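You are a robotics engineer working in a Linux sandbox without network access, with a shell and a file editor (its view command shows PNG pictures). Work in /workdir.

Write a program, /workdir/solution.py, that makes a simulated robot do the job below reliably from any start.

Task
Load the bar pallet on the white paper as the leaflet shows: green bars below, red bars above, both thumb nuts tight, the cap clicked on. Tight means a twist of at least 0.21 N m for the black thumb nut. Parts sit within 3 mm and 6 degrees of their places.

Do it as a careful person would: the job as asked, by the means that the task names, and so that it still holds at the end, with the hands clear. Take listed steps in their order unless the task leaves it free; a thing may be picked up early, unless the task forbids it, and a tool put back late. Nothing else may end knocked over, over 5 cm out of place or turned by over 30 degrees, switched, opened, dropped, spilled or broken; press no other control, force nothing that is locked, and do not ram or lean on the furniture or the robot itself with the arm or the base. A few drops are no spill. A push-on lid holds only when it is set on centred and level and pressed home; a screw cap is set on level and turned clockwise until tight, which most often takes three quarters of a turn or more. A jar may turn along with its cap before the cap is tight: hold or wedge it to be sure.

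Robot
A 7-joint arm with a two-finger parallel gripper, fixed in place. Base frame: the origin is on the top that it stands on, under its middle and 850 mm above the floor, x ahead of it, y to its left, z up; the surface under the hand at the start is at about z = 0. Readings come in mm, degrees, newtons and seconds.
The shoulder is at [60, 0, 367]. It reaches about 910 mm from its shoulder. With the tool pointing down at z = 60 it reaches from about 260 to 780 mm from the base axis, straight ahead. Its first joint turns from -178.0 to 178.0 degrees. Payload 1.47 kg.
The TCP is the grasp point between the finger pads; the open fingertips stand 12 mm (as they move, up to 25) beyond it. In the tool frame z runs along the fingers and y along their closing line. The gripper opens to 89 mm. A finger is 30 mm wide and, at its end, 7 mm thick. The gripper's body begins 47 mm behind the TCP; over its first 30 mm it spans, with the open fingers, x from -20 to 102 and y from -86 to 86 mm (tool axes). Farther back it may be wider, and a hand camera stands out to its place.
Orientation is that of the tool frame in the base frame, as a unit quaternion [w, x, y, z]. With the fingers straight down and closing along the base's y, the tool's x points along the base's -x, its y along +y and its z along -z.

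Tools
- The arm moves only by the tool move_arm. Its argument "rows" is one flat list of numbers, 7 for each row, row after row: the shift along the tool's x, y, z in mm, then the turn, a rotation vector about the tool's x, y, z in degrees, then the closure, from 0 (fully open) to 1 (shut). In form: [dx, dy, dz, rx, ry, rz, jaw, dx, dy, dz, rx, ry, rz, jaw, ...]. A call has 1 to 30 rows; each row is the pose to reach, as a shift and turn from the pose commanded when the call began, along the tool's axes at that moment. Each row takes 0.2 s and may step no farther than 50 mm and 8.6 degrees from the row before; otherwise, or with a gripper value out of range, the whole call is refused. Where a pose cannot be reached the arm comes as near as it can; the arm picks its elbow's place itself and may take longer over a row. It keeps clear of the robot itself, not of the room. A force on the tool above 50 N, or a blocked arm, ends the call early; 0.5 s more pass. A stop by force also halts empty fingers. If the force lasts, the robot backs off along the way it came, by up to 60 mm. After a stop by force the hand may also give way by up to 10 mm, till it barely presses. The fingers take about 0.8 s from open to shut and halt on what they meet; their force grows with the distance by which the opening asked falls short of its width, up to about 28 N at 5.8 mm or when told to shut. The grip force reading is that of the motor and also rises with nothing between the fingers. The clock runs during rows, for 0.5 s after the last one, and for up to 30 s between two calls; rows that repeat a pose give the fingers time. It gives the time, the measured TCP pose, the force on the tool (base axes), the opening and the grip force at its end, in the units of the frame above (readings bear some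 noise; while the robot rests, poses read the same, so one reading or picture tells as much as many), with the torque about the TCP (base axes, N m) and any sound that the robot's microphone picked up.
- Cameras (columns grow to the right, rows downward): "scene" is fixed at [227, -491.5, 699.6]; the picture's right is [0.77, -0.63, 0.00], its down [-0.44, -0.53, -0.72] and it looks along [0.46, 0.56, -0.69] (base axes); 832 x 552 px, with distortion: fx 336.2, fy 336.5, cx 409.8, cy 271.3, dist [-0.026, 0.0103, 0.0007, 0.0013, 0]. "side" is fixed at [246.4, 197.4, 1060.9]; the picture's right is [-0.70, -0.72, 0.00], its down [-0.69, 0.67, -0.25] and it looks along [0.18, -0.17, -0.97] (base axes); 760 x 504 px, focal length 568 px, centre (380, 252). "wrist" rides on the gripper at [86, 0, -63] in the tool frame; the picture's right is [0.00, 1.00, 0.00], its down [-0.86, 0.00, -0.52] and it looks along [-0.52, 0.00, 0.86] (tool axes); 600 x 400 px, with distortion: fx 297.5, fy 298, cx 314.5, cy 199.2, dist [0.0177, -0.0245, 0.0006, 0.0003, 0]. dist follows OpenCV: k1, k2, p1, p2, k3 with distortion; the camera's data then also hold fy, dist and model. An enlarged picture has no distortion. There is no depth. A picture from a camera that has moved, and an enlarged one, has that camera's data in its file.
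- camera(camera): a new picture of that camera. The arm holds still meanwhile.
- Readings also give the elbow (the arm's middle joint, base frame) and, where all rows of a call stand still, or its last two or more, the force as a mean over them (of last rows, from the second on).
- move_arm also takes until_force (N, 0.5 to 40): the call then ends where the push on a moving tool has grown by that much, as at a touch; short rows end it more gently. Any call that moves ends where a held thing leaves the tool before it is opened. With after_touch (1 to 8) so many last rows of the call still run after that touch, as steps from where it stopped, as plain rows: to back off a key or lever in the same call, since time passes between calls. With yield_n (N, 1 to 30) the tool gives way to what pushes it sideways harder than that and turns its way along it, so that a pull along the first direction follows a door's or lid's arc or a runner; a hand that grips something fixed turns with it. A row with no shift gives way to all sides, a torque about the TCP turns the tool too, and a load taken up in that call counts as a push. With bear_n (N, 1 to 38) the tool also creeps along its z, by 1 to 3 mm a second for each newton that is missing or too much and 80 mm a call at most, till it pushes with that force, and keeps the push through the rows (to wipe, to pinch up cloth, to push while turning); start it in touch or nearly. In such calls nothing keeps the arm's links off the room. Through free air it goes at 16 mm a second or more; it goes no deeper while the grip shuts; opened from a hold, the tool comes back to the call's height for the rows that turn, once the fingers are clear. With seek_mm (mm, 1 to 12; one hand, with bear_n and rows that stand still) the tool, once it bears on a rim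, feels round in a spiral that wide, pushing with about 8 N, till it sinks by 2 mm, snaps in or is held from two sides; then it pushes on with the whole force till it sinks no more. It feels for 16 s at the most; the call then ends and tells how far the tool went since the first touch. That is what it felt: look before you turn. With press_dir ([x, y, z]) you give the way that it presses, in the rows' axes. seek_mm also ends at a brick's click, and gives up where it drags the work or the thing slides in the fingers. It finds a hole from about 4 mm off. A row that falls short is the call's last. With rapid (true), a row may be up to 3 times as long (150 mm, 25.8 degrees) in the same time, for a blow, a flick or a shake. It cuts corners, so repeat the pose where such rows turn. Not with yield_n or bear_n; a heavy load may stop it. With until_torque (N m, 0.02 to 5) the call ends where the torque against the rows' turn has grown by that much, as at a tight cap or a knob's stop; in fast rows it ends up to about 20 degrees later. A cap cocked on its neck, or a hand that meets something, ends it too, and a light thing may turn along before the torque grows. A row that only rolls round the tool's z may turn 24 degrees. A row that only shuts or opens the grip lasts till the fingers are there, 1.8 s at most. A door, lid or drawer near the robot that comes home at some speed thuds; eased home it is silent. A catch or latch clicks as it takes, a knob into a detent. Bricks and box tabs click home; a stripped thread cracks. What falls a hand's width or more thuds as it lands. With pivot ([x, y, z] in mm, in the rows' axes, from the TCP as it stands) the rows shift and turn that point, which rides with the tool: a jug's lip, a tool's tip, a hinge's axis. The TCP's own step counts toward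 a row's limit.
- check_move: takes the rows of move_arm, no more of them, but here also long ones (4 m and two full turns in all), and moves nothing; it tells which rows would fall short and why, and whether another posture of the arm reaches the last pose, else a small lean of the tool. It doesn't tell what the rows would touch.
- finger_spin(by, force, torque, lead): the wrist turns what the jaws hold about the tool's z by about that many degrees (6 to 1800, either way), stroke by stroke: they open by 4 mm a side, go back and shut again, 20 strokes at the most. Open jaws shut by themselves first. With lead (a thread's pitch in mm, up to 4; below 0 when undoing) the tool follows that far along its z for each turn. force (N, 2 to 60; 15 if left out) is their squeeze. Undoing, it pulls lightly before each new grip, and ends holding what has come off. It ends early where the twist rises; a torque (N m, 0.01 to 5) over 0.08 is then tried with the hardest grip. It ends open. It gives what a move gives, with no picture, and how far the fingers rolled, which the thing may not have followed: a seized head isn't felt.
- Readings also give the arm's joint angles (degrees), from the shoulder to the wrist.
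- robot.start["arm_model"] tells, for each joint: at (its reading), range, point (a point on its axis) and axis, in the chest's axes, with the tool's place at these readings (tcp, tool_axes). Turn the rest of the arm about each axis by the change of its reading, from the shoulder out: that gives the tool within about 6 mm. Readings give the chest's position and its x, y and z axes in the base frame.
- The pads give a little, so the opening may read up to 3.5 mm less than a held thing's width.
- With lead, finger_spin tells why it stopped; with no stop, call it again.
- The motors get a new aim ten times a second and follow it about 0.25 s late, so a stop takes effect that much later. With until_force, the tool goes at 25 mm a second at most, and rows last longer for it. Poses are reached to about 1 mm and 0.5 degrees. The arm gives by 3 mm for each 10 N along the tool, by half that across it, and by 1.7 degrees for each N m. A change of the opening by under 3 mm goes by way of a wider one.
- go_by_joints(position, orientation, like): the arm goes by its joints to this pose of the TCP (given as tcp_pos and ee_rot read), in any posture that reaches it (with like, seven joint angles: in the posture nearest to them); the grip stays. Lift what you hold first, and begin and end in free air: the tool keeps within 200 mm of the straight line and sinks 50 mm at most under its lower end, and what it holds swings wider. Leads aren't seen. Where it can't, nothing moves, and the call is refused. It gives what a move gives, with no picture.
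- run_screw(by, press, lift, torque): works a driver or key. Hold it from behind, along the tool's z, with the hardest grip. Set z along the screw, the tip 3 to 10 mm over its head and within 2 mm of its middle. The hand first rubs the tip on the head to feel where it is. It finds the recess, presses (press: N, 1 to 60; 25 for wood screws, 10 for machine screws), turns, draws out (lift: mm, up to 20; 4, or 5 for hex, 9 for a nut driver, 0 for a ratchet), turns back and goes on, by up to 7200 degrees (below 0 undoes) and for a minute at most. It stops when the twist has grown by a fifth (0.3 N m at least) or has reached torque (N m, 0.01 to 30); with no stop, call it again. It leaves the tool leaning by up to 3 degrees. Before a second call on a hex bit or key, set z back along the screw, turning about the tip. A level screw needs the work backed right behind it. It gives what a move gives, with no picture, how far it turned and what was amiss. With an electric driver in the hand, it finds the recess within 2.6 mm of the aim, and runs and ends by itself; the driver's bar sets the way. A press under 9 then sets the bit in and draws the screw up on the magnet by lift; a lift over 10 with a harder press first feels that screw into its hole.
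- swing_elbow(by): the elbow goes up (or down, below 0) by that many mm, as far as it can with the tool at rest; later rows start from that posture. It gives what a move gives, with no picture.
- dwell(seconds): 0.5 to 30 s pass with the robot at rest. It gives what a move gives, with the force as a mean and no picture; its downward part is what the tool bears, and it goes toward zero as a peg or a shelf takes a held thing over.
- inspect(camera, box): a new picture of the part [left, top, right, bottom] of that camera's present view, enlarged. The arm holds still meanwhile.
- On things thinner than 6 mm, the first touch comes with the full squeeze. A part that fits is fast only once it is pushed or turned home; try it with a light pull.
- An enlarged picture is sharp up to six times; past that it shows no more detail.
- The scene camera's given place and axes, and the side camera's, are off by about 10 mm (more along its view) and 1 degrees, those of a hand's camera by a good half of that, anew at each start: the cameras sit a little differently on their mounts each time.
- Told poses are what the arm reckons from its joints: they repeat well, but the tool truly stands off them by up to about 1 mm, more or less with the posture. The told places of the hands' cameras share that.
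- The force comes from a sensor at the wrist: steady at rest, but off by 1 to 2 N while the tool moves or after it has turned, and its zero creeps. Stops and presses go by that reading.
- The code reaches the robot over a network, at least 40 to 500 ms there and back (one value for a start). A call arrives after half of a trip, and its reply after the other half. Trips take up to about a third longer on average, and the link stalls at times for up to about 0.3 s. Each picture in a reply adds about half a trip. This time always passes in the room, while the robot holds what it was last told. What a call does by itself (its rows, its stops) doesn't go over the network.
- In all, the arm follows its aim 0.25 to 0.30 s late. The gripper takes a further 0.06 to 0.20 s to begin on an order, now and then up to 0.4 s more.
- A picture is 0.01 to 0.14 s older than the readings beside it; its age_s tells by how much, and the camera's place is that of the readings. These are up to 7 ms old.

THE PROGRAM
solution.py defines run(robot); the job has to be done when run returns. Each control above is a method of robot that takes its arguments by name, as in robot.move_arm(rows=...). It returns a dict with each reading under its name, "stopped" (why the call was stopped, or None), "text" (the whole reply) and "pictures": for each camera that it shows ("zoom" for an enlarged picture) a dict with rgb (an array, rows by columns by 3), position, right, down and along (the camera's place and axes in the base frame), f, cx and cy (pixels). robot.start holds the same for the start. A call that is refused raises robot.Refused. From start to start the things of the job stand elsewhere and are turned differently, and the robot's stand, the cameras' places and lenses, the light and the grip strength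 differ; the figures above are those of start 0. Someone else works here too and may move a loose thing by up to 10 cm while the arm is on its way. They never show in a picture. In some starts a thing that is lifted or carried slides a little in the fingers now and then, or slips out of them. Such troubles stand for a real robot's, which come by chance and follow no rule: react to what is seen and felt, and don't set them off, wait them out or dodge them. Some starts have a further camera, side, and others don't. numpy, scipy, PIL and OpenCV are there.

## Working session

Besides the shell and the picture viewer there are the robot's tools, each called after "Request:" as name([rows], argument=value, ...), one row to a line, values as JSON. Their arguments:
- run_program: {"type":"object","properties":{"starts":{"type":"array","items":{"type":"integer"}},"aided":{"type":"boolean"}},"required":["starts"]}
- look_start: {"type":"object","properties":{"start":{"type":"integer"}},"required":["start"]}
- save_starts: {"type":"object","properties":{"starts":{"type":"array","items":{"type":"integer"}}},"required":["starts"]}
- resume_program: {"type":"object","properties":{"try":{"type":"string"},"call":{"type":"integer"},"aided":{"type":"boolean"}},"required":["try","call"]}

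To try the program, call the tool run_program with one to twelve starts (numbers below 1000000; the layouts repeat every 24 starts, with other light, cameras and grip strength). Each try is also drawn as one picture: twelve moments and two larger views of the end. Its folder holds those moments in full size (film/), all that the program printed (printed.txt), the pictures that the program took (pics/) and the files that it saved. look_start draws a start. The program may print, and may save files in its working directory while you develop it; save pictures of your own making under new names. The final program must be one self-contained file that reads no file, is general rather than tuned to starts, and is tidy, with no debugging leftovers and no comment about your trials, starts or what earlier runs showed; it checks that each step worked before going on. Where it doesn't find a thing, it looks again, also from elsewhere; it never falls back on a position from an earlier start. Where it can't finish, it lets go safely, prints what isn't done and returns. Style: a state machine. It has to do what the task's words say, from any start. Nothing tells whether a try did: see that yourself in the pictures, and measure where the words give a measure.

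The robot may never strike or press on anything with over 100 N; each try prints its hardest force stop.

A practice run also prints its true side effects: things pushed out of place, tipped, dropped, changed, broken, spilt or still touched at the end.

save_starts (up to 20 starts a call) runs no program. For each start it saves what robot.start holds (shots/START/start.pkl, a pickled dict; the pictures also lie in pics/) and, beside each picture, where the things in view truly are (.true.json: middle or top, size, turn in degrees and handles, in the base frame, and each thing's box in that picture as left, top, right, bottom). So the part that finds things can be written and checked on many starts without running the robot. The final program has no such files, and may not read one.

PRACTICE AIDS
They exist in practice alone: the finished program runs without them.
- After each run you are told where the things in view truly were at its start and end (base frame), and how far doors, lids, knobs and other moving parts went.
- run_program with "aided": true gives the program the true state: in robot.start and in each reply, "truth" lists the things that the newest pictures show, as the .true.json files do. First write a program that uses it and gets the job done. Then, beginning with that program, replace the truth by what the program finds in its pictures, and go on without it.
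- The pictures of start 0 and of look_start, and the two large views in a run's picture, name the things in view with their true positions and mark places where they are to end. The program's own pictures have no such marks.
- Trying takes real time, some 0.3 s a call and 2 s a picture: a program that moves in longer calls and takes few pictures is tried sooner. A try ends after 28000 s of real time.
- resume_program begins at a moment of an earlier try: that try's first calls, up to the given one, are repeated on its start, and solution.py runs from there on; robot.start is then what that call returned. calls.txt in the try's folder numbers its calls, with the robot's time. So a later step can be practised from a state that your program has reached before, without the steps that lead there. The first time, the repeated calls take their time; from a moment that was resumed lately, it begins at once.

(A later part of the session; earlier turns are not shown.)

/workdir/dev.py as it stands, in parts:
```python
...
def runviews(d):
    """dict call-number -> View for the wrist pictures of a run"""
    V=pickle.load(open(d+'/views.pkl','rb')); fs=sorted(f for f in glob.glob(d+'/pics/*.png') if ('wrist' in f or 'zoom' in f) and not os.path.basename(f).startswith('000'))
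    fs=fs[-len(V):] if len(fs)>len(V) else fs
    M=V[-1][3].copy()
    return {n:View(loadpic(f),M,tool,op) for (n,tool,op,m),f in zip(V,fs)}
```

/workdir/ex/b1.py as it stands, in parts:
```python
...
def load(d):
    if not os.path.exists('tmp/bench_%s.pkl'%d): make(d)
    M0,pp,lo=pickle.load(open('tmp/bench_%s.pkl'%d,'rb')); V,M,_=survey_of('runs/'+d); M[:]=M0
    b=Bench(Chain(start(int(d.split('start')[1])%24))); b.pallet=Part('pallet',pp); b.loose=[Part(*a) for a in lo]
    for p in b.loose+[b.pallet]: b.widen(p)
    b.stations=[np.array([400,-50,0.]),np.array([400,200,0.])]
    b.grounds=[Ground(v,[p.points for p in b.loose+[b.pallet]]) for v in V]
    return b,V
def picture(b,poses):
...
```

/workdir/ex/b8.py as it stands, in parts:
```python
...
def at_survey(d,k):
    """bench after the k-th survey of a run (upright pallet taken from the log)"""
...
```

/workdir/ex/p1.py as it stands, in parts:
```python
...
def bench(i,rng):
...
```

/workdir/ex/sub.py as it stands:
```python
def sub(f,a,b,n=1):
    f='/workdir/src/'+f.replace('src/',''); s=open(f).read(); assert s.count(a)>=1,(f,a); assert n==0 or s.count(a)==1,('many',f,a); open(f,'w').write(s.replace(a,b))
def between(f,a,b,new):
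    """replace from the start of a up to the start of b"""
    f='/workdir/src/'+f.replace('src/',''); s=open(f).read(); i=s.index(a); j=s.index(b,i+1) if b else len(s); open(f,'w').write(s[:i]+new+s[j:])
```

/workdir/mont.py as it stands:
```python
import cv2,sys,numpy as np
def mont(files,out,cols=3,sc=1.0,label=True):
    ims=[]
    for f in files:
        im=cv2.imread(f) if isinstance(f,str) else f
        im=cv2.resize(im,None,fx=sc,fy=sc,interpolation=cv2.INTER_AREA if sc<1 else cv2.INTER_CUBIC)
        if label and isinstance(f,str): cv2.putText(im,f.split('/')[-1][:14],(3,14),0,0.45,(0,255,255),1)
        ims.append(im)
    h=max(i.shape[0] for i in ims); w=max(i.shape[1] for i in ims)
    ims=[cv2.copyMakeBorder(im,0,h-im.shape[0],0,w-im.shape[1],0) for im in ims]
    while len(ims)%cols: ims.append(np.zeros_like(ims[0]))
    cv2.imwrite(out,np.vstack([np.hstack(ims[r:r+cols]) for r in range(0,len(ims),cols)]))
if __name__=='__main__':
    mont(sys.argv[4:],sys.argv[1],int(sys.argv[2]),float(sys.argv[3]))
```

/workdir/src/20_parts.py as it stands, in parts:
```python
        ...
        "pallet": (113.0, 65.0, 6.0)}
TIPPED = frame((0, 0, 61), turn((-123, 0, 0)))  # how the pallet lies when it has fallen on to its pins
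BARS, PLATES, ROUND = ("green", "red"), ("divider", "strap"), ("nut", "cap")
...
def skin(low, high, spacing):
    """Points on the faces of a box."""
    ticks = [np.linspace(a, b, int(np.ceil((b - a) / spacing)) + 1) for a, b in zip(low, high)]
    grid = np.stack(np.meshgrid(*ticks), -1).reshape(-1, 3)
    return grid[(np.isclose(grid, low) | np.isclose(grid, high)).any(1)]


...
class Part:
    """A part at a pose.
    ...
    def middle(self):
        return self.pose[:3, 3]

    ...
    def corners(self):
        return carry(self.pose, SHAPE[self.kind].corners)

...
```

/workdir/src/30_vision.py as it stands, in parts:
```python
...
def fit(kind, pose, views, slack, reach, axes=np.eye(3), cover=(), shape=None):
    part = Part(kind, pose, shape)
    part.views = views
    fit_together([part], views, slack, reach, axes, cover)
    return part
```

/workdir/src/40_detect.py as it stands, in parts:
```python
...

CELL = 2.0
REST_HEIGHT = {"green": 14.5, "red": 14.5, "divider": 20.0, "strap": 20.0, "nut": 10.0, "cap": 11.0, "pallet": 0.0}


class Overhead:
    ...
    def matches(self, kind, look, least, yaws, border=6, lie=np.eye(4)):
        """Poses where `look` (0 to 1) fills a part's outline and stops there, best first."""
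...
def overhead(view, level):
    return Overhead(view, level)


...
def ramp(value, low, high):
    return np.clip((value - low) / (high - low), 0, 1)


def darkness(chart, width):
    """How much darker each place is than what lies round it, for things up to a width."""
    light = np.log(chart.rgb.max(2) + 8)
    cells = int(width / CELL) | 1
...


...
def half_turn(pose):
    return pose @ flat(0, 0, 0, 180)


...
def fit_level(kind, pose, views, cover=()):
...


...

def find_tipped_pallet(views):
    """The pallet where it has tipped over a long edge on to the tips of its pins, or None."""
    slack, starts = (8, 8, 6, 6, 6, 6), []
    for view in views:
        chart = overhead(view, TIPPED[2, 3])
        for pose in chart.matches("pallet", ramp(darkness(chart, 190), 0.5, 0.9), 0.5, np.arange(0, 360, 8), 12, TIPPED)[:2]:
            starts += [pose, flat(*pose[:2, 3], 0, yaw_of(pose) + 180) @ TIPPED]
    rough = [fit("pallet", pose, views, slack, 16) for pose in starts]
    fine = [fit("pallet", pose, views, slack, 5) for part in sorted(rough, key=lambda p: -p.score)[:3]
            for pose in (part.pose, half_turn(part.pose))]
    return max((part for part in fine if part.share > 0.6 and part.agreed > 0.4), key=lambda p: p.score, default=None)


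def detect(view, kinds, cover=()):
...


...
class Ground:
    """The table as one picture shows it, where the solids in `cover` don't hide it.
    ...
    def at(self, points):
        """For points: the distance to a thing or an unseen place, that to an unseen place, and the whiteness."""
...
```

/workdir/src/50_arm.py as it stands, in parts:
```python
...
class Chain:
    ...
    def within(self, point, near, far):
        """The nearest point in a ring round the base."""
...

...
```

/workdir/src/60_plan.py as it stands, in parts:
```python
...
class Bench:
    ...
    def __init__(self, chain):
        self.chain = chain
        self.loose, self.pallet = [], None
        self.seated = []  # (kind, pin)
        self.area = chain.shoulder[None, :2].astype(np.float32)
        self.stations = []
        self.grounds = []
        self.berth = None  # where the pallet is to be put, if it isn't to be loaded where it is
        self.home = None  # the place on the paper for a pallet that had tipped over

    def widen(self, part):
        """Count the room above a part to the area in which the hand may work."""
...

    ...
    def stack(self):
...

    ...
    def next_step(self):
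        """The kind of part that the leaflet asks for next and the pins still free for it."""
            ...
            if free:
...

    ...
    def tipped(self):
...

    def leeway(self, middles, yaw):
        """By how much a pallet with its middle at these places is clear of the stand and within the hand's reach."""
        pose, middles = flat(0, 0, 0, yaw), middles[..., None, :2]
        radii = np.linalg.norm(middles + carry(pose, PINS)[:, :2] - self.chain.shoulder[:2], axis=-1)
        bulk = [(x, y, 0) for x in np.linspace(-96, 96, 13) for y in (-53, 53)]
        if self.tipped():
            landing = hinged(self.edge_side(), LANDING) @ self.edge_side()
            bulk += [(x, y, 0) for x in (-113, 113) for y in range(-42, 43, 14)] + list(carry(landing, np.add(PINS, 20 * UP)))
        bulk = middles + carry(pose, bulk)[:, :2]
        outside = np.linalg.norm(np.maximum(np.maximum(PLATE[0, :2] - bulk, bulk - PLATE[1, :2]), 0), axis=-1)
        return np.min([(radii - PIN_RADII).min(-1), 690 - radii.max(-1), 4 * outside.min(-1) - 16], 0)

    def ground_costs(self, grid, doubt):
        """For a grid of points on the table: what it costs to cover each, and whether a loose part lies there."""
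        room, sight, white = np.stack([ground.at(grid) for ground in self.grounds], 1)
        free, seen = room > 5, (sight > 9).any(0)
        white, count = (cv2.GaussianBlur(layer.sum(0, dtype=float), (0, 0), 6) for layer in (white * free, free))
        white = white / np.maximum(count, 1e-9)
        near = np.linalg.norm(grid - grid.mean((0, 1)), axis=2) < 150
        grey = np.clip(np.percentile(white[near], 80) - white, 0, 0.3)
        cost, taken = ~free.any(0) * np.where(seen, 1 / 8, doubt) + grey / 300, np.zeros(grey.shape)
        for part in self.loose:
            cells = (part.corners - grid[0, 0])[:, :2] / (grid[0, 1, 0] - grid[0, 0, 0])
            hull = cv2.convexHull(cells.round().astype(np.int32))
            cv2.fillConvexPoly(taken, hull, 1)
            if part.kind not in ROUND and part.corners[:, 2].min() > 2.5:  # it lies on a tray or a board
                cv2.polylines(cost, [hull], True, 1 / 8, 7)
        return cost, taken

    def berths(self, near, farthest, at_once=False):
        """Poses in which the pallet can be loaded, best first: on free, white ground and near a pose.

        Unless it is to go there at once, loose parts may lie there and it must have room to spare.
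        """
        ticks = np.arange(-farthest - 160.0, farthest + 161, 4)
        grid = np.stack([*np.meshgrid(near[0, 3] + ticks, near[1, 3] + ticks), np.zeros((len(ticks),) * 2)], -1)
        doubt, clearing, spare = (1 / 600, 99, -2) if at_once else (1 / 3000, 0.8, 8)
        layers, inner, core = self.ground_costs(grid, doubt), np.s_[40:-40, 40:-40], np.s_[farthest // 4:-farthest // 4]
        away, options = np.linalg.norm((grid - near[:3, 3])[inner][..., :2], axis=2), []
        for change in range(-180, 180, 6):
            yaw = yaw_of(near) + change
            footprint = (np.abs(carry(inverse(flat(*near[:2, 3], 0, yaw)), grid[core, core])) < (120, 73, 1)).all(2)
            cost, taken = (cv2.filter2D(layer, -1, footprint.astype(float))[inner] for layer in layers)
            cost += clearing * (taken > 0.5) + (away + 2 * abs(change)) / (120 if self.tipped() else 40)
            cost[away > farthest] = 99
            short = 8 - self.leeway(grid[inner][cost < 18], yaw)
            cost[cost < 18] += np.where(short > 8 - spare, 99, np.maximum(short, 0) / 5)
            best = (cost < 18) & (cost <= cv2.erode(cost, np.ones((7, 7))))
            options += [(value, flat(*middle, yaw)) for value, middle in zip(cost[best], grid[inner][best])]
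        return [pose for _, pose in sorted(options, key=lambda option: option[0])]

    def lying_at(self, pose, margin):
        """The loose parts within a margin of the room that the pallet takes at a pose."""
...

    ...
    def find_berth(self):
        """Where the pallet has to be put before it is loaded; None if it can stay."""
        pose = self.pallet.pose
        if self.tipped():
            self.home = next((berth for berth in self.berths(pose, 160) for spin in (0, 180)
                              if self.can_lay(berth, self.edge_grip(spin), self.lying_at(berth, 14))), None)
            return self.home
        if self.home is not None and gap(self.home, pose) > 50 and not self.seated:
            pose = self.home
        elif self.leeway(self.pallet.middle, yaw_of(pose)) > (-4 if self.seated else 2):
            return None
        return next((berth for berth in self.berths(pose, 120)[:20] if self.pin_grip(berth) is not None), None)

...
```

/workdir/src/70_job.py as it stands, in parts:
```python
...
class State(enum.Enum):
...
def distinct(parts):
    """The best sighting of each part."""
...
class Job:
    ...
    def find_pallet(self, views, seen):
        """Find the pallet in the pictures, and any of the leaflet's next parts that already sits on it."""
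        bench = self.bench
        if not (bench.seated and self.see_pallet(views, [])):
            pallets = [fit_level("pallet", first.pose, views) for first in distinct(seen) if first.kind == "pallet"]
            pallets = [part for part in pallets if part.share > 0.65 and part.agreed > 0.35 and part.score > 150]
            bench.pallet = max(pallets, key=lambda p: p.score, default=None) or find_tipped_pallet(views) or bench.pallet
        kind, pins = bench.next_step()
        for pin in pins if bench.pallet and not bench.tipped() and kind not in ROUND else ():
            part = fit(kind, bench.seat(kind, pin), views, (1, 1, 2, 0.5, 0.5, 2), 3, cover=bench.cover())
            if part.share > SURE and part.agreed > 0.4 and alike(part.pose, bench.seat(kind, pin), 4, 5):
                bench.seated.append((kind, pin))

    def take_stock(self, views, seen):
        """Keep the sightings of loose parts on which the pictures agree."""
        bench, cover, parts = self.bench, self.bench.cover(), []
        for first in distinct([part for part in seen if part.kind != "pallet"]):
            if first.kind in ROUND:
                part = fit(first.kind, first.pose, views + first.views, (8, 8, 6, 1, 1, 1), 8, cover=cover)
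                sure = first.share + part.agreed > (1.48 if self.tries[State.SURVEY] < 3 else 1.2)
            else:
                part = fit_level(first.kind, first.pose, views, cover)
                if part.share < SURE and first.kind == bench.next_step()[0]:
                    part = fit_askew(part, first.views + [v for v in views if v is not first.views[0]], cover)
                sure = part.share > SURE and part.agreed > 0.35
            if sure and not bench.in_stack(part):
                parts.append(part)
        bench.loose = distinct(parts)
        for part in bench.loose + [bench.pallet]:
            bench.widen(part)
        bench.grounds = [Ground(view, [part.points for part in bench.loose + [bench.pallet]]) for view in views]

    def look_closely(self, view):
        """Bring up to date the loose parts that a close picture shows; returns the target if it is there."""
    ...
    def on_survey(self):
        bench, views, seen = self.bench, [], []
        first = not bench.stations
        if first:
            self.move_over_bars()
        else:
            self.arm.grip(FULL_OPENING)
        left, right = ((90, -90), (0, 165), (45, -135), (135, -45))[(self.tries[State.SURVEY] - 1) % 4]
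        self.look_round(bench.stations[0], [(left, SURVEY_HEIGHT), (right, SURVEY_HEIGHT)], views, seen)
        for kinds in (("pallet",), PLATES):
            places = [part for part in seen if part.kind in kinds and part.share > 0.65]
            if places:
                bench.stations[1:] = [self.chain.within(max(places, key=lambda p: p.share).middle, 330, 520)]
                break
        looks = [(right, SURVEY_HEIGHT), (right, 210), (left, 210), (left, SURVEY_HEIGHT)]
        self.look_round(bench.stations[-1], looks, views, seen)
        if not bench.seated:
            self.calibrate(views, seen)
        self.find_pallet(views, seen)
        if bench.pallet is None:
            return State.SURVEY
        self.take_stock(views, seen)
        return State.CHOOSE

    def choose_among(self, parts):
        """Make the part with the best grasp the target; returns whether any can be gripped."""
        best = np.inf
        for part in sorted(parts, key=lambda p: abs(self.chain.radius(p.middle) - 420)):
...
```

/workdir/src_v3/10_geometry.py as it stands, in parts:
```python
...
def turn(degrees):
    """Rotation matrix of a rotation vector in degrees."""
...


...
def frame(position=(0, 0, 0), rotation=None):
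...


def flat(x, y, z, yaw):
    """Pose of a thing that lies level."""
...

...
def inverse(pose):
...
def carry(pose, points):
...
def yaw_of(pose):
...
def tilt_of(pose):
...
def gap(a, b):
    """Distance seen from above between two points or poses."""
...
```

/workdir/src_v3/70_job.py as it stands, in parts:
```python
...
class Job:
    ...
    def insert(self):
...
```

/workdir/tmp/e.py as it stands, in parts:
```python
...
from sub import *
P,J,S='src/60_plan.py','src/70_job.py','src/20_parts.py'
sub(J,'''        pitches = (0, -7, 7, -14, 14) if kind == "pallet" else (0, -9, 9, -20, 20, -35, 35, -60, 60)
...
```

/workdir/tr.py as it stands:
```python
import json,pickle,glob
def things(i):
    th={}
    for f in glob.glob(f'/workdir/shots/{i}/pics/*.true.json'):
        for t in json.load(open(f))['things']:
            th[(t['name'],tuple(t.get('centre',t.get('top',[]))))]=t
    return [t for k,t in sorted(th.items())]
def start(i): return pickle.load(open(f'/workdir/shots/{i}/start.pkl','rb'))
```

```bash
cd /workdir && ls runs/020_start23/film; grep -n -E "^(CHOOSE|SURVEY|CHECK|SET_DOWN)|target|held|on pin|pin [0-9]" runs/020_start23/log.txt | sed -n 1,400p | awk -F: '$1>330 && $1<640' | cut -c1-140
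```

```text
00_0s.png
01_57s.png
02_94s.png
03_155s.png
04_221s.png
05_349s.png
06_485s.png
07_701s.png
08_820s.png
09_1097s.png
10_1288s.png
11_1584s.png
333:CHECK divider
338:  on pin 0.1 ((0.85), [0.5, -0.1])
339:CHOOSE divider
340:  target red [484.5 185.7  12.5] y-0.7 t0.7 0.99 tool [498.8 185.4  37.8] y179.3 t0.7 cpu 0.1
345:  target red [484.1 185.6  11.3] y-0.4 t0.5 0.84 tool [498.3 185.5  36.6] y179.6 t0.5 cpu 0.4
357:  held [12.8 -0.6 25.8 -0.3 -2.4 -0. ] 0.97
359:  pin 0 goal [205.7 370.7  83. ] y0.6 t2.4
367:CHECK red
372:  on pin -1.1 ((0.65), [0.1, -0.3])
373:CHOOSE red
374:  target red [346.  210.3  16.5] y-179.0 t0.3 0.94 tool [332.1 210.1  41.9] y-179.0 t0.3 cpu 0.3
378:  target red [347.1 209.9  13.9] y-178.9 t0.1 0.73 tool [333.  209.7  39.3] y-178.9 t0.1 cpu 0.5
389:  held [-12.7  -1.1  25.8  -0.3   3.2   0. ] 0.94
395:  held [-12.5  -0.7  26.1  -0.3   3.3  -0. ] 0.97
397:  pin 3 goal [232.9 493.6  83. ] y0.7 t3.3
402:CHECK red
407:  on pin -0.7 ((0.7), [0.3, 0.2])
408:CHOOSE red
409:  target red [357.7  94.4  14.8] y0.4 t0.5 0.68 tool [371.8  94.3  40.1] y0.4 t0.5 cpu 0.3
414:  target red [356.2  96.5  14.4] y0.5 t0.1 0.7 tool [370.2  96.7  39.8] y0.5 t0.1 cpu 0.4
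426:  held [-14.   -0.8  24.1  -0.    0.1  -0. ] 0.97
428:  pin 1 goal [233.7 411.6  81.8] y0.6 t0.1
433:CHECK red
438:  on pin -1.2 ((0.83), [0.5, -0.3])
439:CHOOSE red
440:  target red [365.6 454.4  12.2] y-103.5 t0.8 0.98 tool [362.7 440.8  37.6] y76.5 t0.8 cpu 0.2
445:  target red [364.7 454.2  10.8] y-103.4 t0.4 0.97 tool [361.4 440.4  36.1] y76.6 t0.4 cpu 0.5
455:SURVEY red
485:CHOOSE red
486:  target red [360.7 414.   12.2] y-179.5 t0.4 0.96 tool [346.9 413.8  37.6] y0.5 t0.4 cpu 0.2
490:  target red [360.2 414.7  11.9] y-179.3 t0.3 0.91 tool [346.4 414.5  37.4] y0.7 t0.3 cpu 0.4
501:  held [14.2 -0.8 25.  -0.   0.1  0.1] 0.91
503:  pin 2 goal [204.6 452.5  82.7] y0.8 t0.1
508:CHECK red
513:  on pin -0.4 ((0.77), [-0.2, 0.1])
514:CHOOSE red
515:  target red [421.9 -39.7  11.9] y-23.0 t0.4 1.0 tool [434.9 -45.3  37.2] y157.0 t0.4 cpu 0.1
521:  target red [421.3 -38.8  11.5] y-22.7 t0.5 1.0 tool [434.4 -44.3  36.8] y157.3 t0.5 cpu 0.2
534:  held [14.1 -0.7 24.4 -0.  -0.1 -0.1] 0.98
536:  pin 4 goal [203.9 534.3  81.9] y0.7 t0.1
549:  held [14.4 -0.9 24.7 -0.  -0.2 -0. ] 0.98
551:  pin 4 goal [203.8 534.   82.2] y0.8 t0.2
562:CHECK red
567:  on pin -0.5 ((0.83), [0.2, -0.5])
568:CHOOSE red
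569:  target strap [524.7 369.5  20.3] y91.6 t0.6 0.95 tool [524.5 369.5  39.4] y91.6 t0.6 cpu 0.0
575:  target strap [524.3 370.1  20.1] y91.7 t0.1 1.0 tool [524.3 370.1  39.2] y91.7 t0.1 cpu 0.3
581:   #430 739s move_a [523.7 369.9 164.9] F [0.3 0.4 0.2] o 0.0   STOP stopped in row 4: the held thing left the tool; the commanded pose 
585:SURVEY strap
615:CHOOSE strap
616:  target strap [530.8 370.7  20.2] y88.5 t0.5 0.98 tool [530.6 370.7  39.3] y88.5 t0.5 cpu 0.0
620:  target strap [530.3 371.1  19.6] y88.5 t0.0 1.0 tool [530.3 371.1  38.8] y88.5 t0.0 cpu 0.2
631:  held [ 0.1 -0.8 19.6  0.   0.1 -0. ] 0.9
634:  pin 2 goal [219.2 452.7  93.7] y91.0 t0.1
639:CHECK strap
```

```bash
cd /workdir && python3 -c "
from mont import mont
import glob,cv2
fs=sorted(glob.glob('runs/020_start23/pics/*wrist*.png'))
print(len(fs),fs[-3:])
"; ls runs/020_start23
```

```text
110 ['runs/020_start23/pics/860_wrist.png', 'runs/020_start23/pics/873_wrist.png', 'runs/020_start23/pics/882_wrist.png']
calls.txt
film
film.png
log.txt
pics
printed.txt
solution.py
state154.pkl
state248.pkl
state273.pkl
state297.pkl
state319.pkl
state378.pkl
state419.pkl
state48.pkl
state482.pkl
state533.pkl
state72.pkl
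state769.pkl
state821.pkl
state94.pkl
views.pkl
```

```bash
cd /workdir && python3 -c "
from mont import mont
import glob,cv2,re
log=open('runs/020_start23/log.txt').read().split('\n')
print('\n'.join(l[:150] for l in log[445:456])); print('\n'.join(l[:100] for l in log[560:568]))
fs=sorted(glob.glob('runs/020_start23/pics/*wrist*.png')); import pickle
V=pickle.load(open('runs/020_start23/views.pkl','rb')); al=sorted(f for f in glob.glob('runs/020_start23/pics/*.png') if ('wrist' in f or 'zoom' in f) and '/000' not in f)
m={v[0]:f for v,f in zip(V,al[-len(V):])}
ks=[k for k in m if 410<k<422]; print(ks)
mont([cv2.imread(m[ks[0]]),cv2.imread(fs[-1])],'tmp/a.png',2,1.1)
"
```

```text
PICK red
   #324 558s move_a [361.  440.7  78.6] F [ 0.1  0.2 -0.1] o 38.5    
   #326 561s move_a [361.7 440.8  36.5] F [-0.2 -0.4  0.1] o 38.5 {'until_force': 7}   
   #327 562s move_a [361.6 440.7  36.6] F [-0.2 -0.7 -0.1] o 24.8    
   #328 564s move_a [361.3 440.1  66.2] F [-0.6 -0.1 -1.3] o 24.8    
   #329 565s move_a [361.1 439.3 165.6] F [-0.1 -0.2  0.2] o 19.2    
ALIGN red
   #330 566s move_a [361.4 439.7 165.3] F [-0.3 -0.4  0.3] o 31.8    
   #331 568s move_a [361.3 439.7 174.5] F [ 0.2 -0.1  0.6] o 31.8    
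SURVEY red
   #332 569s move_a [361.5 439.9 174.9] F [ 0.2 -0.1  0.4] o 88.8    
   #415 715s move_a [203.1 534.4  81.9] F [ 0.2 -0.4  0.1] o 24.8 {'until_force': 11}  STOP stopped 
CHECK red
   #416 717s move_a [203.1 534.2  82.2] F [-0.2  1.7 -0.3] o 31.8    
   #417 718s move_a [203.5 533.3 164.9] F [-0.1  0.1 -0.1] o 32.6    
   #419 camera {'camera': 'wrist'}
  pallet True [219.3 452.5   0.1] y90.9 t0.1 0.94
  on pin -0.5 ((0.83), [0.2, -0.5])
CHOOSE red
[419]
```

View /workdir/tmp/a.png

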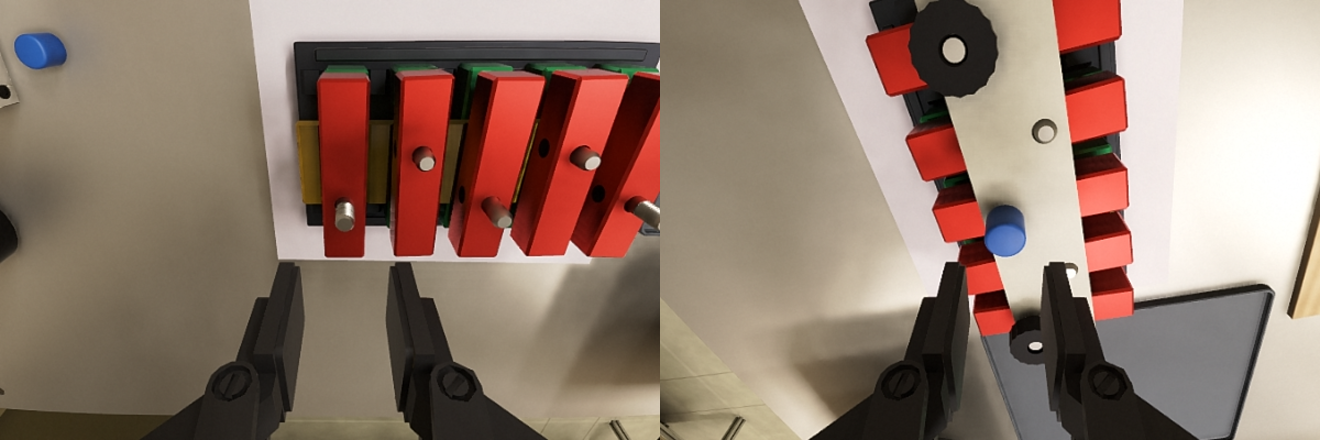

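```bash
cd /workdir
cat > ex/t1.py <<'E'
import sys,re; sys.path.insert(0,'/workdir'); sys.path.insert(0,'/workdir/ex')
from b8 import *
TRAY_HALF=135.
def ground_grid(middle, half):
    ticks = np.arange(-half, half + 1.0, 4)
    return np.stack([*np.meshgrid(middle[0] + ticks, middle[1] + ticks), np.zeros((len(ticks),) * 2)], -1)
def find_tray(grounds, near):
    grid = ground_grid(near, 360)
    room, sight, _ = np.stack([ground.at(grid) for ground in grounds], 1)
    marked = ((sight > 9).any(0) & ~(room > 5).any(0)).astype(np.float32)
    out=[]
    for yaw in range(0, 90, 2):
        off = np.abs(carry(flat(0, 0, 0, -yaw), ground_grid((0, 0), 212))).max(2) - TRAY_HALF
        rim, beside = np.abs(off + 2) < 4, np.abs(np.abs(off + 2) - 18) < 5
        score = cv2.filter2D(marked, -1, rim / rim.sum() - beside / beside.sum(),borderType=cv2.BORDER_CONSTANT)
        out.append((score.max(), flat(*grid.reshape(-1, 3)[score.argmax()], yaw)))
    out.sort(key=lambda o:-o[0])
    second=next(o for o in out if gap(o[1],out[0][1])>25 or abs((yaw_of(o[1])-yaw_of(out[0][1])+45)%90-45)>9)
    return out[0],second
if __name__=='__main__':
  for d in sorted(os.path.basename(p) for a in sys.argv[1:] for p in glob.glob('runs/'+a)):
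    log=open('runs/'+d+'/log.txt').read(); n=log.count('\n  mount')
    for k in range(min(n,2)):
        try: b,V=at_survey(d,k)
        except Exception as e: print(d,k,'x',e); continue
        bars=np.median([p.middle for p in b.loose if p.kind in BARS],0); t=time.time()
        (s,T),(s2,T2)=find_tray(b.grounds,bars); t=time.time()-t
        tr=[x for x in things(int(d.split('start')[1])%24) if x['name']=='bar tray']
        out='%s %d tray %.2f %s y%.0f  next %.2f %s'%(d,k,s,T[:2,3].round(),yaw_of(T),s2,tr and (tr[0]['centre'][:2],tr[0]['yaw']))
        if not b.tipped() and not (k and 'CHECK' in log.split('\n  mount')[1]):
            a=fit('pallet',b.pallet.pose,V,(4,4,2.5,.2,.2,2),3); f=fit('pallet',b.pallet.pose,V,(4,4,5,4,4,2),5)
            out+='  tilt %.1f z %.1f score %d/%d'%(tilt_of(f.pose),f.middle[2],f.score,a.score)
        print(out,flush=True)
E
python3 ex/t1.py '020_*' '019_*' 2>&1 | tail -50
```

```text
019_start30 0 tray 0.55 [435. -45.] y46  next 0.23 []
019_start30 1 tray 0.70 [439. -44.] y46  next 0.22 []  tilt 0.1 z 0.9 score 655/650
019_start32 0 tray 0.47 [440. -46.] y46  next 0.20 []
019_start32 1 tray 0.72 [440. -46.] y46  next 0.16 []  tilt 0.1 z -1.2 score 863/862
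019_start36 0 x 'NoneType' object has no attribute 'pose'
019_start36 1 tray 0.61 [442. -45.] y44  next 0.20 []  tilt 0.2 z -0.7 score 790/800
019_start40 0 x 'NoneType' object has no attribute 'group'
019_start40 1 tray 0.63 [411. -66.] y44  next 0.24 ([413.0, -65.0], -45.0)
019_start45 0 tray 0.42 [440. -46.] y44  next 0.24 []
019_start45 1 tray 0.44 [443. -47.] y46  next 0.16 []  tilt 0.5 z -1.7 score 685/677
020_start1 0 tray 0.64 [277. -91.] y0  next 0.18 ([280.0, -90.0], -90.0)  tilt 0.2 z 0.3 score 762/777
020_start1 1 tray 0.63 [277. -90.] y0  next 0.17 ([280.0, -90.0], -90.0)  tilt 0.2 z -0.0 score 731/738
020_start11 0 tray 0.55 [308. -77.] y46  next 0.23 ([312.0, -74.0], -134.0)  tilt 0.0 z -0.6 score 817/808
020_start12 0 tray 0.38 [438. -46.] y44  next 0.20 []
020_start12 1 tray 0.58 [443. -46.] y44  next 0.18 []  tilt 0.2 z -0.6 score 789/786
020_start13 0 tray 0.55 [280. 160.] y0  next 0.25 []  tilt 0.1 z -0.3 score 844/840
020_start14 0 tray 0.61 [ 164. -226.] y46  next 0.27 []  tilt 0.2 z -1.2 score 693/703
020_start14 1 tray 0.62 [ 168. -226.] y44  next 0.23 []  tilt 0.4 z -1.6 score 750/763
020_start16 0 tray 0.44 [414. -71.] y44  next 0.21 ([413.0, -65.0], -45.0)
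020_start16 1 tray 0.47 [418. -71.] y44  next 0.19 ([413.0, -65.0], -45.0)  tilt 0.3 z 0.1 score 766/766
020_start18 0 tray 0.66 [279. -42.] y0  next 0.17 []  tilt 0.2 z 0.2 score 701/709
020_start18 1 tray 0.77 [278. -40.] y0  next 0.18 []
020_start21 0 tray 0.52 [438. -45.] y46  next 0.24 []
020_start21 1 tray 0.65 [437. -46.] y46  next 0.18 []  tilt 0.1 z -1.0 score 763/755
020_start23 0 tray 0.60 [280. 157.] y0  next 0.18 ([280.0, 160.0], -90.0)  tilt 0.1 z 0.3 score 857/867
020_start23 1 tray 0.69 [282. 158.] y0  next 0.23 ([280.0, 160.0], -90.0)
020_start4 0 tray 0.57 [280. 158.] y0  next 0.21 []  tilt 0.1 z 0.6 score 789/801
020_start4 1 tray 0.60 [277. 160.] y0  next 0.19 []
020_start6 0 tray 0.44 [434. -45.] y44  next 0.26 []
020_start6 1 tray 0.56 [437. -45.] y46  next 0.24 []  tilt 0.3 z -1.3 score 623/628
020_start8 0 tray 0.45 [441. -46.] y46  next 0.19 []
020_start8 1 tray 0.66 [441. -45.] y44  next 0.21 []  tilt 2.6 z 3.3 score 744/384
```

```bash
cd /workdir && cat > ex/e1.py <<'E'
import sys; sys.path.insert(0,'/workdir/ex')
from sub import sub, between
sub('src/20_parts.py','''TIPPED = frame(''','''TRAY_HALF = 135.0  # the tray for the bars is square
TIPPED = frame(''')
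sub('src/40_detect.py','''def find_tipped_pallet(views):''','''def fit_propped(pallet):
    """The pallet, or a better fit in which a corner or a side of it rests on something."""
    askew = fit("pallet", pallet.pose, pallet.views, (4, 4, 5, 4, 4, 2), 6)
    return askew if tilt_of(askew.pose) > PROPPED and askew.score > 1.25 * abs(pallet.score) else pallet


def find_tipped_pallet(views):''')
sub('src/40_detect.py','''CELL = 2.0
''','''CELL = 2.0
PROPPED = 1.2  # the tilt from which the pallet is taken to rest on something
''')
open('src/40_detect.py','a').write('''
def ground_grid(middle, half):
    """Points on the table, 4 mm apart."""
    ticks = np.arange(-half, half + 1.0, 4)
    return np.stack([*np.meshgrid(middle[0] + ticks, middle[1] + ticks), np.zeros((len(ticks),) * 2)], -1)


def find_tray(grounds, near):
    """The pose of the bars' tray, whose rim may be hidden in part, or None."""
    grid, options = ground_grid(near, 360), []
    room, sight, _ = np.stack([ground.at(grid) for ground in grounds], 1)
    marked = ((sight > 9).any(0) & ~(room > 5).any(0)).astype(float)
    for yaw in range(0, 90, 2):
        off = np.abs(np.abs(carry(flat(0, 0, 0, -yaw), ground_grid((0, 0), 212))).max(2) - TRAY_HALF + 2)
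        rim, beside = off < 4, np.abs(off - 18) < 5
        score = cv2.filter2D(marked, -1, rim / rim.sum() - beside / beside.sum(), borderType=cv2.BORDER_CONSTANT)
        options.append((score.max(), flat(*grid.reshape(-1, 3)[score.argmax()], yaw)))
    score, pose = max(options, key=lambda option: option[0])
    return pose if score > 0.31 else None
''')
sub('src/60_plan.py','''        self.grounds = []
''','''        self.grounds, self.tray = [], None
''')
sub('src/60_plan.py','''        for part in self.loose:
            cells = (part.corners - grid[0, 0])[:, :2] / (grid[0, 1, 0] - grid[0, 0, 0])
            hull = cv2.convexHull(cells.round().astype(np.int32))
            cv2.fillConvexPoly(taken, hull, 1)
            if part.kind not in ROUND and part.corners[:, 2].min() > 2.5:  # it lies on a tray or a board
                cv2.polylines(cost, [hull], True, 1 / 8, 7)
        return cost, taken
''','''
        def hull(points):
            return cv2.convexHull(((points - grid[0, 0])[:, :2] / 4).round().astype(np.int32))

        for part in self.loose:
            cv2.fillConvexPoly(taken, hull(part.corners), 1)
            if part.kind not in ROUND and part.corners[:, 2].min() > 2.5:  # it lies on a tray or a board
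                cv2.polylines(cost, [hull(part.corners)], True, 1 / 8, 7)
        if self.propped():
            under = carry(self.pallet.pose, skin((-113, -65, 0), (113, 65, 0), 8))
            cv2.fillConvexPoly(cost, hull(under[under[:, 2] > np.percentile(under[:, 2], 85)]), 1 / 8)
        if self.tray is not None:
            cost += ramp(np.abs(carry(inverse(self.tray), grid)).max(2) - TRAY_HALF, 10, -2) ** 2
        return cost, taken
''')
sub('src/60_plan.py','''        ticks = np.arange(-farthest - 160.0, farthest + 161, 4)
        grid = np.stack([*np.meshgrid(near[0, 3] + ticks, near[1, 3] + ticks), np.zeros((len(ticks),) * 2)], -1)
''','''        grid = ground_grid(near[:2, 3], farthest + 160)
''')
sub('src/60_plan.py','''    def leeway(self''','''    def propped(self):
        return PROPPED < tilt_of(self.pallet.pose) <= 30

    def leeway(self''')
sub('src/60_plan.py','''        if self.home is not None and gap(self.home, pose) > 50 and not self.seated:
            pose = self.home
        elif self.leeway(self.pallet.middle, yaw_of(pose)) > (-4 if self.seated else 2):
            return None
''','''        leeway = self.leeway(self.pallet.middle, yaw_of(pose))
        if self.seated:
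            if leeway > -4 or self.next_step()[0] in ROUND:
                return None
        elif self.home is not None and gap(self.home, pose) > 50:
            pose = self.home
        elif leeway > 2 and not self.propped():
            return None
''')
sub('src/70_job.py','''            pallets = [fit_level("pallet", first.pose, views) for first in distinct(seen) if first.kind == "pallet"]
''','''            pallets = [fit_propped(fit_level("pallet", part.pose, views)) for part in distinct(seen) if part.kind == "pallet"]
''')
sub('src/70_job.py','''        bench.grounds = [Ground(view, [part.points for part in bench.loose + [bench.pallet]]) for view in views]
''','''        bench.grounds = [Ground(view, [part.points for part in bench.loose + [bench.pallet]]) for view in views]
        bench.tray = find_tray(bench.grounds, bench.stations[0])
''')
sub('src/70_job.py','''        self.take_stock(views, seen)
        return State.CHOOSE
''','''        self.take_stock(views, seen)
        if len(bench.stations) < 2:
            bench.stations.append(self.chain.within(bench.pallet.middle, 330, 520))
            return State.SURVEY
        return State.CHOOSE
''')
E
python3 ex/e1.py && grep -n -A3 "def ramp" src/40_detect.py && tail -32 src/40_detect.py | head -14; grep -n "mount" runs/019_start{36,40,30,32,45}/log.txt runs/018_start{36,40,30,32,45}/log.txt runs/020_start{6,8,12,16,21}/log.txt | grep -v "t0\." | cut -c1-170
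```

```text
77:def ramp(value, low, high):
78-    return np.clip((value - low) / (high - low), 0, 1)
79-
80-
        edges = ((cv2.morphologyEx(light - grey[..., None], cv2.MORPH_GRADIENT, near).max(2) > 0.1)
                 | (cv2.morphologyEx(grey, cv2.MORPH_GRADIENT, near) > 0.6)
                 | (cv2.morphologyEx(grey, cv2.MORPH_BLACKHAT, np.ones((5, 5))) > 0.05))
        seen = chart.known & (view.lookup(view.heights(cover), chart.pixels) <= 0)
        room, sight = (CELL * cv2.distanceTransform(np.pad(mask, 1).astype(np.uint8), cv2.DIST_L2, 3)
                       for mask in (seen & ~edges, seen))
        self.low, self.layers = chart.low, np.array([room, sight, np.pad(light.min(2), 1)])

    def at(self, points):
        """For points: the distance to a thing or an unseen place, that to an unseen place, and the whiteness."""
        cells = np.clip(((points[..., :2] - self.low) / CELL + 1.5).astype(int), 0, np.array(self.layers.shape[:0:-1]) - 1)
        return self.layers[:, cells[..., 1], cells[..., 0]]


runs/019_start36/log.txt:29:  mount [1.4, 6.2, -2.8, -0.2, 0.1, 0.6] pallet ('[326.2 129.4  75.6] y146.8 t57.3', (0.8), 388)
runs/019_start40/log.txt:28:  mount [2.9, 6.0, -4.3, 0.4, -0.1, -0.3] pallet None
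runs/019_start40/log.txt:49:  mount [2.6, 6.7, -5.1, 0.5, 0.0, -0.3] pallet ('[359.6 121.3  81.3] y121.8 t56.8', (0.8), 201)
runs/019_start40/log.txt:141:  mount [2.8, 5.0, -3.9, 0.4, 0.0, -0.4] pallet ('[257.  145.7   3.7] y159.7 t1.6', (0.93), 661)
runs/019_start30/log.txt:32:  mount [0.3, 5.5, -2.8, 0.2, 0.2, -0.2] pallet ('[365.  129.1  73.6] y132.3 t57.5', (0.74), 339)
runs/019_start32/log.txt:24:  mount [-1.8, -1.4, 4.0, -0.5, -0.1, 0.1] pallet ('[349.6 141.9  77.3] y125.5 t56.2', (0.75), 219)
runs/019_start45/log.txt:25:  mount [3.1, -2.3, -8.3, -0.8, -0.3, 0.0] pallet ('[337.8 122.9  76.2] y143.3 t57.2', (0.73), 324)
runs/018_start36/log.txt:30:  mount [1.1, 6.0, -2.6, -0.2, 0.1, 0.6] pallet ('[326.  129.4  75.4] y146.9 t57.3', (0.79), 371)
runs/018_start36/log.txt:90:  mount [1.3, 6.7, -3.1, -0.1, 0.1, 0.5] pallet ('[326.7 128.9  76.9] y147.0 t57.3', (0.88), 208)
runs/018_start36/log.txt:179:  mount [1.2, 6.6, -2.8, -0.1, 0.1, 0.6] pallet ('[300.5 130.5  66.8] y143.7 t59.0', (0.76), 359)
runs/018_start36/log.txt:242:  mount [1.6, 7.0, -4.2, -0.1, 0.1, 0.5] pallet ('[304.7 128.4  76. ] y141.7 t57.3', (0.9), 251)
runs/018_start40/log.txt:28:  mount [2.8, 5.7, -4.2, 0.4, -0.0, -0.3] pallet ('[359.7 121.2  80.3] y121.8 t56.9', (0.79), 341)
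runs/018_start40/log.txt:113:  mount [2.8, 6.5, -5.2, 0.5, -0.0, -0.3] pallet ('[350.6 125.6  80.2] y118.8 t57.0', (0.77), 193)
runs/018_start40/log.txt:172:  mount [2.8, 6.2, -4.7, 0.5, -0.0, -0.3] pallet ('[356.8  95.1  81.7] y118.0 t42.9', (0.77), 281)
runs/018_start40/log.txt:233:  mount [2.9, 7.5, -6.6, 0.5, -0.0, -0.3] pallet ('[356.5  95.   81.5] y118.0 t42.8', (0.8), 424)
runs/018_start30/log.txt:27:  mount [0.4, 5.6, -3.0, 0.2, 0.2, -0.3] pallet ('[365.  129.1  73.6] y132.3 t57.5', (0.75), 346)
runs/018_start30/log.txt:118:  mount [0.5, 5.3, -2.7, 0.2, 0.2, -0.3] pallet ('[ 134.6 -157.4   62.7] y168.8 t61.7', (0.99), 26)
runs/018_start30/log.txt:161:  mount [0.3, 5.4, -2.7, 0.2, 0.2, -0.2] pallet ('[ 204.7 -261.5   61.6] y102.7 t59.7', (0.78), 130)
runs/018_start30/log.txt:256:  mount [-0.1, 5.3, -2.9, 0.2, 0.3, -0.3] pallet ('[ 204.2 -261.6   61.4] y102.8 t58.7', (0.89), 324)
runs/018_start32/log.txt:24:  mount [-2.1, -1.2, 4.3, -0.4, -0.0, 0.1] pallet ('[349.9 141.9  76.9] y125.5 t56.1', (0.82), 255)
runs/018_start32/log.txt:88:  mount [-2.6, 0.2, 3.9, -0.3, 0.1, -0.1] pallet ('[ 263.2 -118.    61.3] y131.2 t59.4', (0.8), 176)
runs/018_start32/log.txt:198:  mount [-2.1, -0.2, 4.2, -0.3, 0.1, -0.1] pallet ('[ 255.2 -129.6   60.7] y128.6 t59.5', (0.77), 113)
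runs/018_start32/log.txt:262:  mount [-2.7, 0.5, 3.8, -0.2, 0.1, -0.1] pallet ('[ 276.9 -150.3   61.7] y133.0 t59.4', (0.73), 205)
runs/018_start45/log.txt:25:  mount [3.0, -1.7, -8.7, -0.7, -0.3, 0.1] pallet ('[337.7 123.   77. ] y143.2 t57.2', (0.74), 353)
runs/018_start45/log.txt:83:  mount [3.5, -1.4, -9.5, -0.7, -0.3, -0.1] pallet ('[337.2 122.9  76.9] y143.4 t56.7', (0.81), 494)
runs/018_start45/log.txt:122:  mount [3.1, -1.1, -8.9, -0.6, -0.2, -0.1] pallet ('[337.2 122.9  76.9] y143.4 t56.7', (0.81), 494)
runs/018_start45/log.txt:160:  mount [3.3, -1.5, -9.4, -0.7, -0.2, -0.1] pallet ('[337.2 122.9  76.9] y143.4 t56.7', (0.81), 494)
runs/020_start6/log.txt:26:  mount [1.8, -3.8, -2.0, -0.1, -0.5, 0.5] pallet ('[363.3 129.1  73.6] y132.4 t58.0', (0.73), 300)
runs/020_start8/log.txt:22:  mount [2.3, 1.3, 1.6, 0.2, -0.1, 0.1] pallet ('[352.5 141.6  77.9] y124.7 t57.2', (0.68), 266)
runs/020_start12/log.txt:26:  mount [-0.2, 1.5, -13.6, 0.2, 0.6, -0.3] pallet ('[326.2 128.6  76.2] y147.0 t57.4', (0.76), 329)
runs/020_start16/log.txt:27:  mount [0.1, 0.9, -8.0, -0.2, 0.1, 0.0] pallet ('[361.8 120.9  80.4] y121.7 t56.6', (0.73), 308)
runs/020_start21/log.txt:24:  mount [-0.2, 1.9, 1.2, -0.4, -0.3, 0.7] pallet ('[336.3 122.5  77.5] y143.5 t57.1', (0.73), 358)
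```

```bash
cd /workdir && sed -i 's/^def ground_grid(middle, half):/\ndef ground_grid(middle, half):/' src/40_detect.py && python3 - <<'E'
import re
s=open('/workdir/src/40_detect.py').read(); s=re.sub(r'\n{4,}','\n\n\n',s); open('/workdir/src/40_detect.py','w').write(s)
E
cat > ex/t2.py <<'E'
import sys,re; sys.path.insert(0,'/workdir'); sys.path.insert(0,'/workdir/ex')
from dev import *
def views_of(d,k):
    V=runviews('runs/'+d); log=open('runs/'+d+'/log.txt').read().split('\n')
    mi=[i for i,l in enumerate(log) if l.startswith('  mount')][k]; si=max(i for i,l in enumerate(log[:mi]) if l.startswith('SURVEY'))
    views=[V[int(l.split()[0][1:])] for l in log[si:mi] if "camera {'camera': 'wrist'" in l]
    M=np.array(eval(re.search(r'mount (\[[^\]]*\])',log[mi]).group(1))); M=frame(M[:3],turn(M[3:]))
    for v in views: v.mount=M
    return views
def PD(p): return '%s y%.0f t%.0f sh %.2f ag %.2f sc %d'%(p.middle.round(),yaw_of(p.pose),tilt_of(p.pose),p.share,p.agreed,p.score)
if __name__=='__main__':
  for d in sys.argv[1:]:
    views=views_of(d,0); slack, starts = (8, 8, 6, 6, 6, 6), []
    for view in views:
        chart = overhead(view, TIPPED[2, 3])
        for pose in chart.matches("pallet", ramp(darkness(chart, 190), 0.5, 0.9), 0.5, np.arange(0, 360, 8), 12, TIPPED)[:2]:
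            starts += [pose, flat(*pose[:2, 3], 0, yaw_of(pose) + 180) @ TIPPED]
    rough = [fit("pallet", pose, views, slack, 16) for pose in starts]
    print(d,len(views),len(starts))
    for s,p in sorted(zip(starts,rough),key=lambda a:-a[1].score)[:7]:
        f=max((fit("pallet", pose, views, slack, 5) for pose in (p.pose, half_turn(p.pose))),key=lambda q:q.score)
        print('   ',s[:2,3].round(),round(yaw_of(s)),'->',PD(p),' -> ',PD(f))
E
python3 ex/t2.py 019_start36 019_start40 020_start8
```

```text
019_start36 6 4
    [288. 145.] 152 -> [307. 141.  72.] y147 t123 sh 0.49 ag 0.42 sc 34  ->  [311. 139.  72.] y147 t123 sh 0.49 ag 0.44 sc 61
    [298. 151.] 8 -> [305. 146.  66.] y13 t121 sh 0.22 ag 0.14 sc -425  ->  [303. 146.  66.] y-167 t120 sh 0.26 ag 0.14 sc -414
    [288. 145.] -28 -> [280. 147.  61.] y-21 t130 sh 0.13 ag 0.07 sc -508  ->  [280. 149.  61.] y-21 t130 sh 0.12 ag 0.08 sc -493
    [298. 151.] -172 -> [302. 155.  67.] y-177 t131 sh 0.17 ag 0.06 sc -534  ->  [300. 154.  70.] y1 t133 sh 0.14 ag 0.06 sc -520
019_start40 6 6
    [349. 129.] 128 -> [360. 121.  80.] y122 t123 sh 0.79 ag 0.62 sc 309  ->  [360. 121.  81.] y122 t123 sh 0.79 ag 0.62 sc 307
    [340. 125.] 120 -> [360. 121.  80.] y122 t123 sh 0.79 ag 0.62 sc 302  ->  [360. 121.  81.] y122 t123 sh 0.79 ag 0.62 sc 309
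    [332. 111.] 104 -> [341. 109.  61.] y108 t127 sh 0.35 ag 0.24 sc -225  ->  [345. 110.  64.] y-70 t128 sh 0.45 ag 0.28 sc -156
    [349. 129.] -52 -> [346. 127.  46.] y-48 t122 sh 0.33 ag 0.14 sc -360  ->  [345. 127.  47.] y132 t122 sh 0.39 ag 0.17 sc -324
    [332. 111.] -76 -> [339. 116.  66.] y-73 t119 sh 0.22 ag 0.13 sc -374  ->  [341. 116.  66.] y-72 t119 sh 0.24 ag 0.14 sc -360
    [340. 125.] -60 -> [342. 123.  58.] y-61 t127 sh 0.19 ag 0.14 sc -377  ->  [342. 123.  57.] y-62 t127 sh 0.21 ag 0.15 sc -366
020_start8 6 4
    [332. 161.] 128 -> [351. 142.  77.] y125 t124 sh 0.75 ag 0.50 sc 194  ->  [353. 142.  78.] y125 t123 sh 0.67 ag 0.58 sc 254
    [332. 161.] 128 -> [351. 142.  77.] y125 t124 sh 0.75 ag 0.50 sc 190  ->  [353. 142.  78.] y125 t123 sh 0.67 ag 0.58 sc 254
    [332. 161.] -52 -> [342. 165.  54.] y-49 t114 sh 0.26 ag 0.25 sc -117  ->  [342. 169.  50.] y132 t113 sh 0.29 ag 0.27 sc -96
    [332. 161.] -52 -> [342. 164.  56.] y-49 t113 sh 0.26 ag 0.23 sc -126  ->  [341. 168.  52.] y132 t113 sh 0.28 ag 0.26 sc -104
```

```bash
cd /workdir && cat > ex/e2.py <<'E'
import sys; sys.path.insert(0,'/workdir/ex')
from sub import sub, between
sub('src/40_detect.py','''    rough = [fit("pallet", pose, views, slack, 16) for pose in starts]
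''','''    rough = [fit("pallet", pose, views, slack, 16) for pose in starts]
    rough += [fit("pallet", part.pose @ frame((x, 0, 0)), views, slack, 12)
              for part in sorted(rough, key=lambda p: -p.score)[:2] for x in (-40, -20, 20, 40)]
''')
E
python3 ex/e2.py; cat > ex/t3.py <<'E'
import sys,re; sys.path.insert(0,'/workdir'); sys.path.insert(0,'/workdir/ex')
from t2 import *
from b8 import at_survey, picture
ims=[]
for d in sys.argv[1:]:
    views=views_of(d,0); t=time.time(); p=find_tipped_pallet(views); t=time.time()-t
    seen=[q for v in views for q in detect(v,['pallet']) if q.share>.3]
    false=[fit_propped(fit_level('pallet',q.pose,views)) for q in distinct(seen)]
    print(d,p and PD(p),'%.1fs'%t,'| upright:',[PD(q) for q in false if q.score>0],flush=True)
E
python3 ex/t3.py 019_start{30,32,36,40,45} 020_start{6,8,12,16,21}; grep -n "def carry" -A6 src/10_geometry.py
```

```text
019_start30 [365. 129.  74.] y132 t123 sh 0.75 ag 0.64 sc 334 3.1s | upright: []
019_start32 [351. 142.  78.] y125 t123 sh 0.67 ag 0.48 sc 224 2.7s | upright: []
019_start36 [326. 129.  76.] y147 t123 sh 0.79 ag 0.70 sc 373 2.9s | upright: []
019_start40 [360. 121.  81.] y122 t123 sh 0.79 ag 0.62 sc 309 3.3s | upright: []
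019_start45 [337. 123.  76.] y143 t123 sh 0.75 ag 0.62 sc 282 3.1s | upright: []
020_start6 [363. 129.  73.] y133 t122 sh 0.73 ag 0.62 sc 292 3.5s | upright: []
020_start8 [353. 142.  78.] y125 t123 sh 0.67 ag 0.58 sc 254 3.1s | upright: []
020_start12 [326. 129.  76.] y147 t123 sh 0.76 ag 0.66 sc 327 3.2s | upright: ['[ 960. -308.   -0.] y-46 t0 sh 0.44 ag 0.25 sc 6']
020_start16 [362. 121.  81.] y121 t123 sh 0.73 ag 0.62 sc 280 2.8s | upright: []
020_start21 [336. 122.  77.] y143 t123 sh 0.74 ag 0.63 sc 352 3.0s | upright: []
41:def carry(pose, points):
42-    return np.asarray(points, float) @ pose[:3, :3].T + pose[:3, 3]
43-
44-
45-def shifted(pose, shift):
46-    return frame(pose[:3, 3] + shift, pose[:3, :3])
47-
```

```bash
cd /workdir && cat > ex/t4.py <<'E'
import sys,re; sys.path.insert(0,'/workdir'); sys.path.insert(0,'/workdir/ex')
from b8 import *
ims=[]
for d,k in [('020_start%d'%n,0) for n in (6,8,12,16,21)]+[('020_start8',1),('020_start8',2),('020_start14',0),('020_start1',0)]:
    b,V=at_survey(d,k); b.tray=find_tray(b.grounds,np.median([p.middle for p in b.loose if p.kind in BARS],0))
    if d=='020_start8' and k==0: b.widen(Part('divider',flat(282,444,22,-45)))
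    if not b.tipped(): b.pallet=fit_propped(fit_level('pallet',b.pallet.pose,V))
    p=b.find_berth()
    if p is None: print(d,k,'stay'); continue
    c=carry(inverse(b.tray)@p,skin((-113,-65,0),(113,65,0),4))
    print(d,k,b.pallet.middle.round(),round(tilt_of(b.pallet.pose),1),'->',p[:2,3].round(),round(yaw_of(p)),'tray gap %.0f'%(np.abs(c).max(1).min()-135),'leeway',b.leeway(p[:3,3],yaw_of(p)).round(),[q.kind for q in b.lying_at(p,14)])
    ims.append(picture(b,[p]))
mont(ims,'tmp/a.png',3,1.0)
E
python3 ex/t4.py
```

```text
020_start6 0 [363. 129.  73.] 122.0 -> [267. 165.] 133 tray gap 17 leeway 9.0 ['nut']
020_start8 0 [353. 142.  78.] 122.9 -> [269. 170.] 125 tray gap 15 leeway 21.0 []
020_start12 0 [326. 129.  76.] 122.8 -> [234. 189.] 117 tray gap 49 leeway 9.0 []
020_start16 0 [362. 121.  81.] 123.5 -> [266. 169.] 121 tray gap 16 leeway 14.0 ['red']
020_start21 0 [336. 122.  77.] 123.2 -> [268. 178.] 149 tray gap 18 leeway 19.0 ['nut']
020_start8 1 [264. 122.   3.] 2.6 -> [244. 182.] 113 tray gap 36 leeway 8.0 []
020_start8 2 [276. 121.   4.] 2.7 -> [248. 181.] 113 tray gap 32 leeway 11.0 []
020_start14 0 [331.  25.  -1.] 0.2 -> [351.  13.] 45 tray gap 52 leeway 8.0 []
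020_start1 0 [217. 202.   0.] 0.1 -> [253. 222.] 90 tray gap 65 leeway 9.0 ['red']
```

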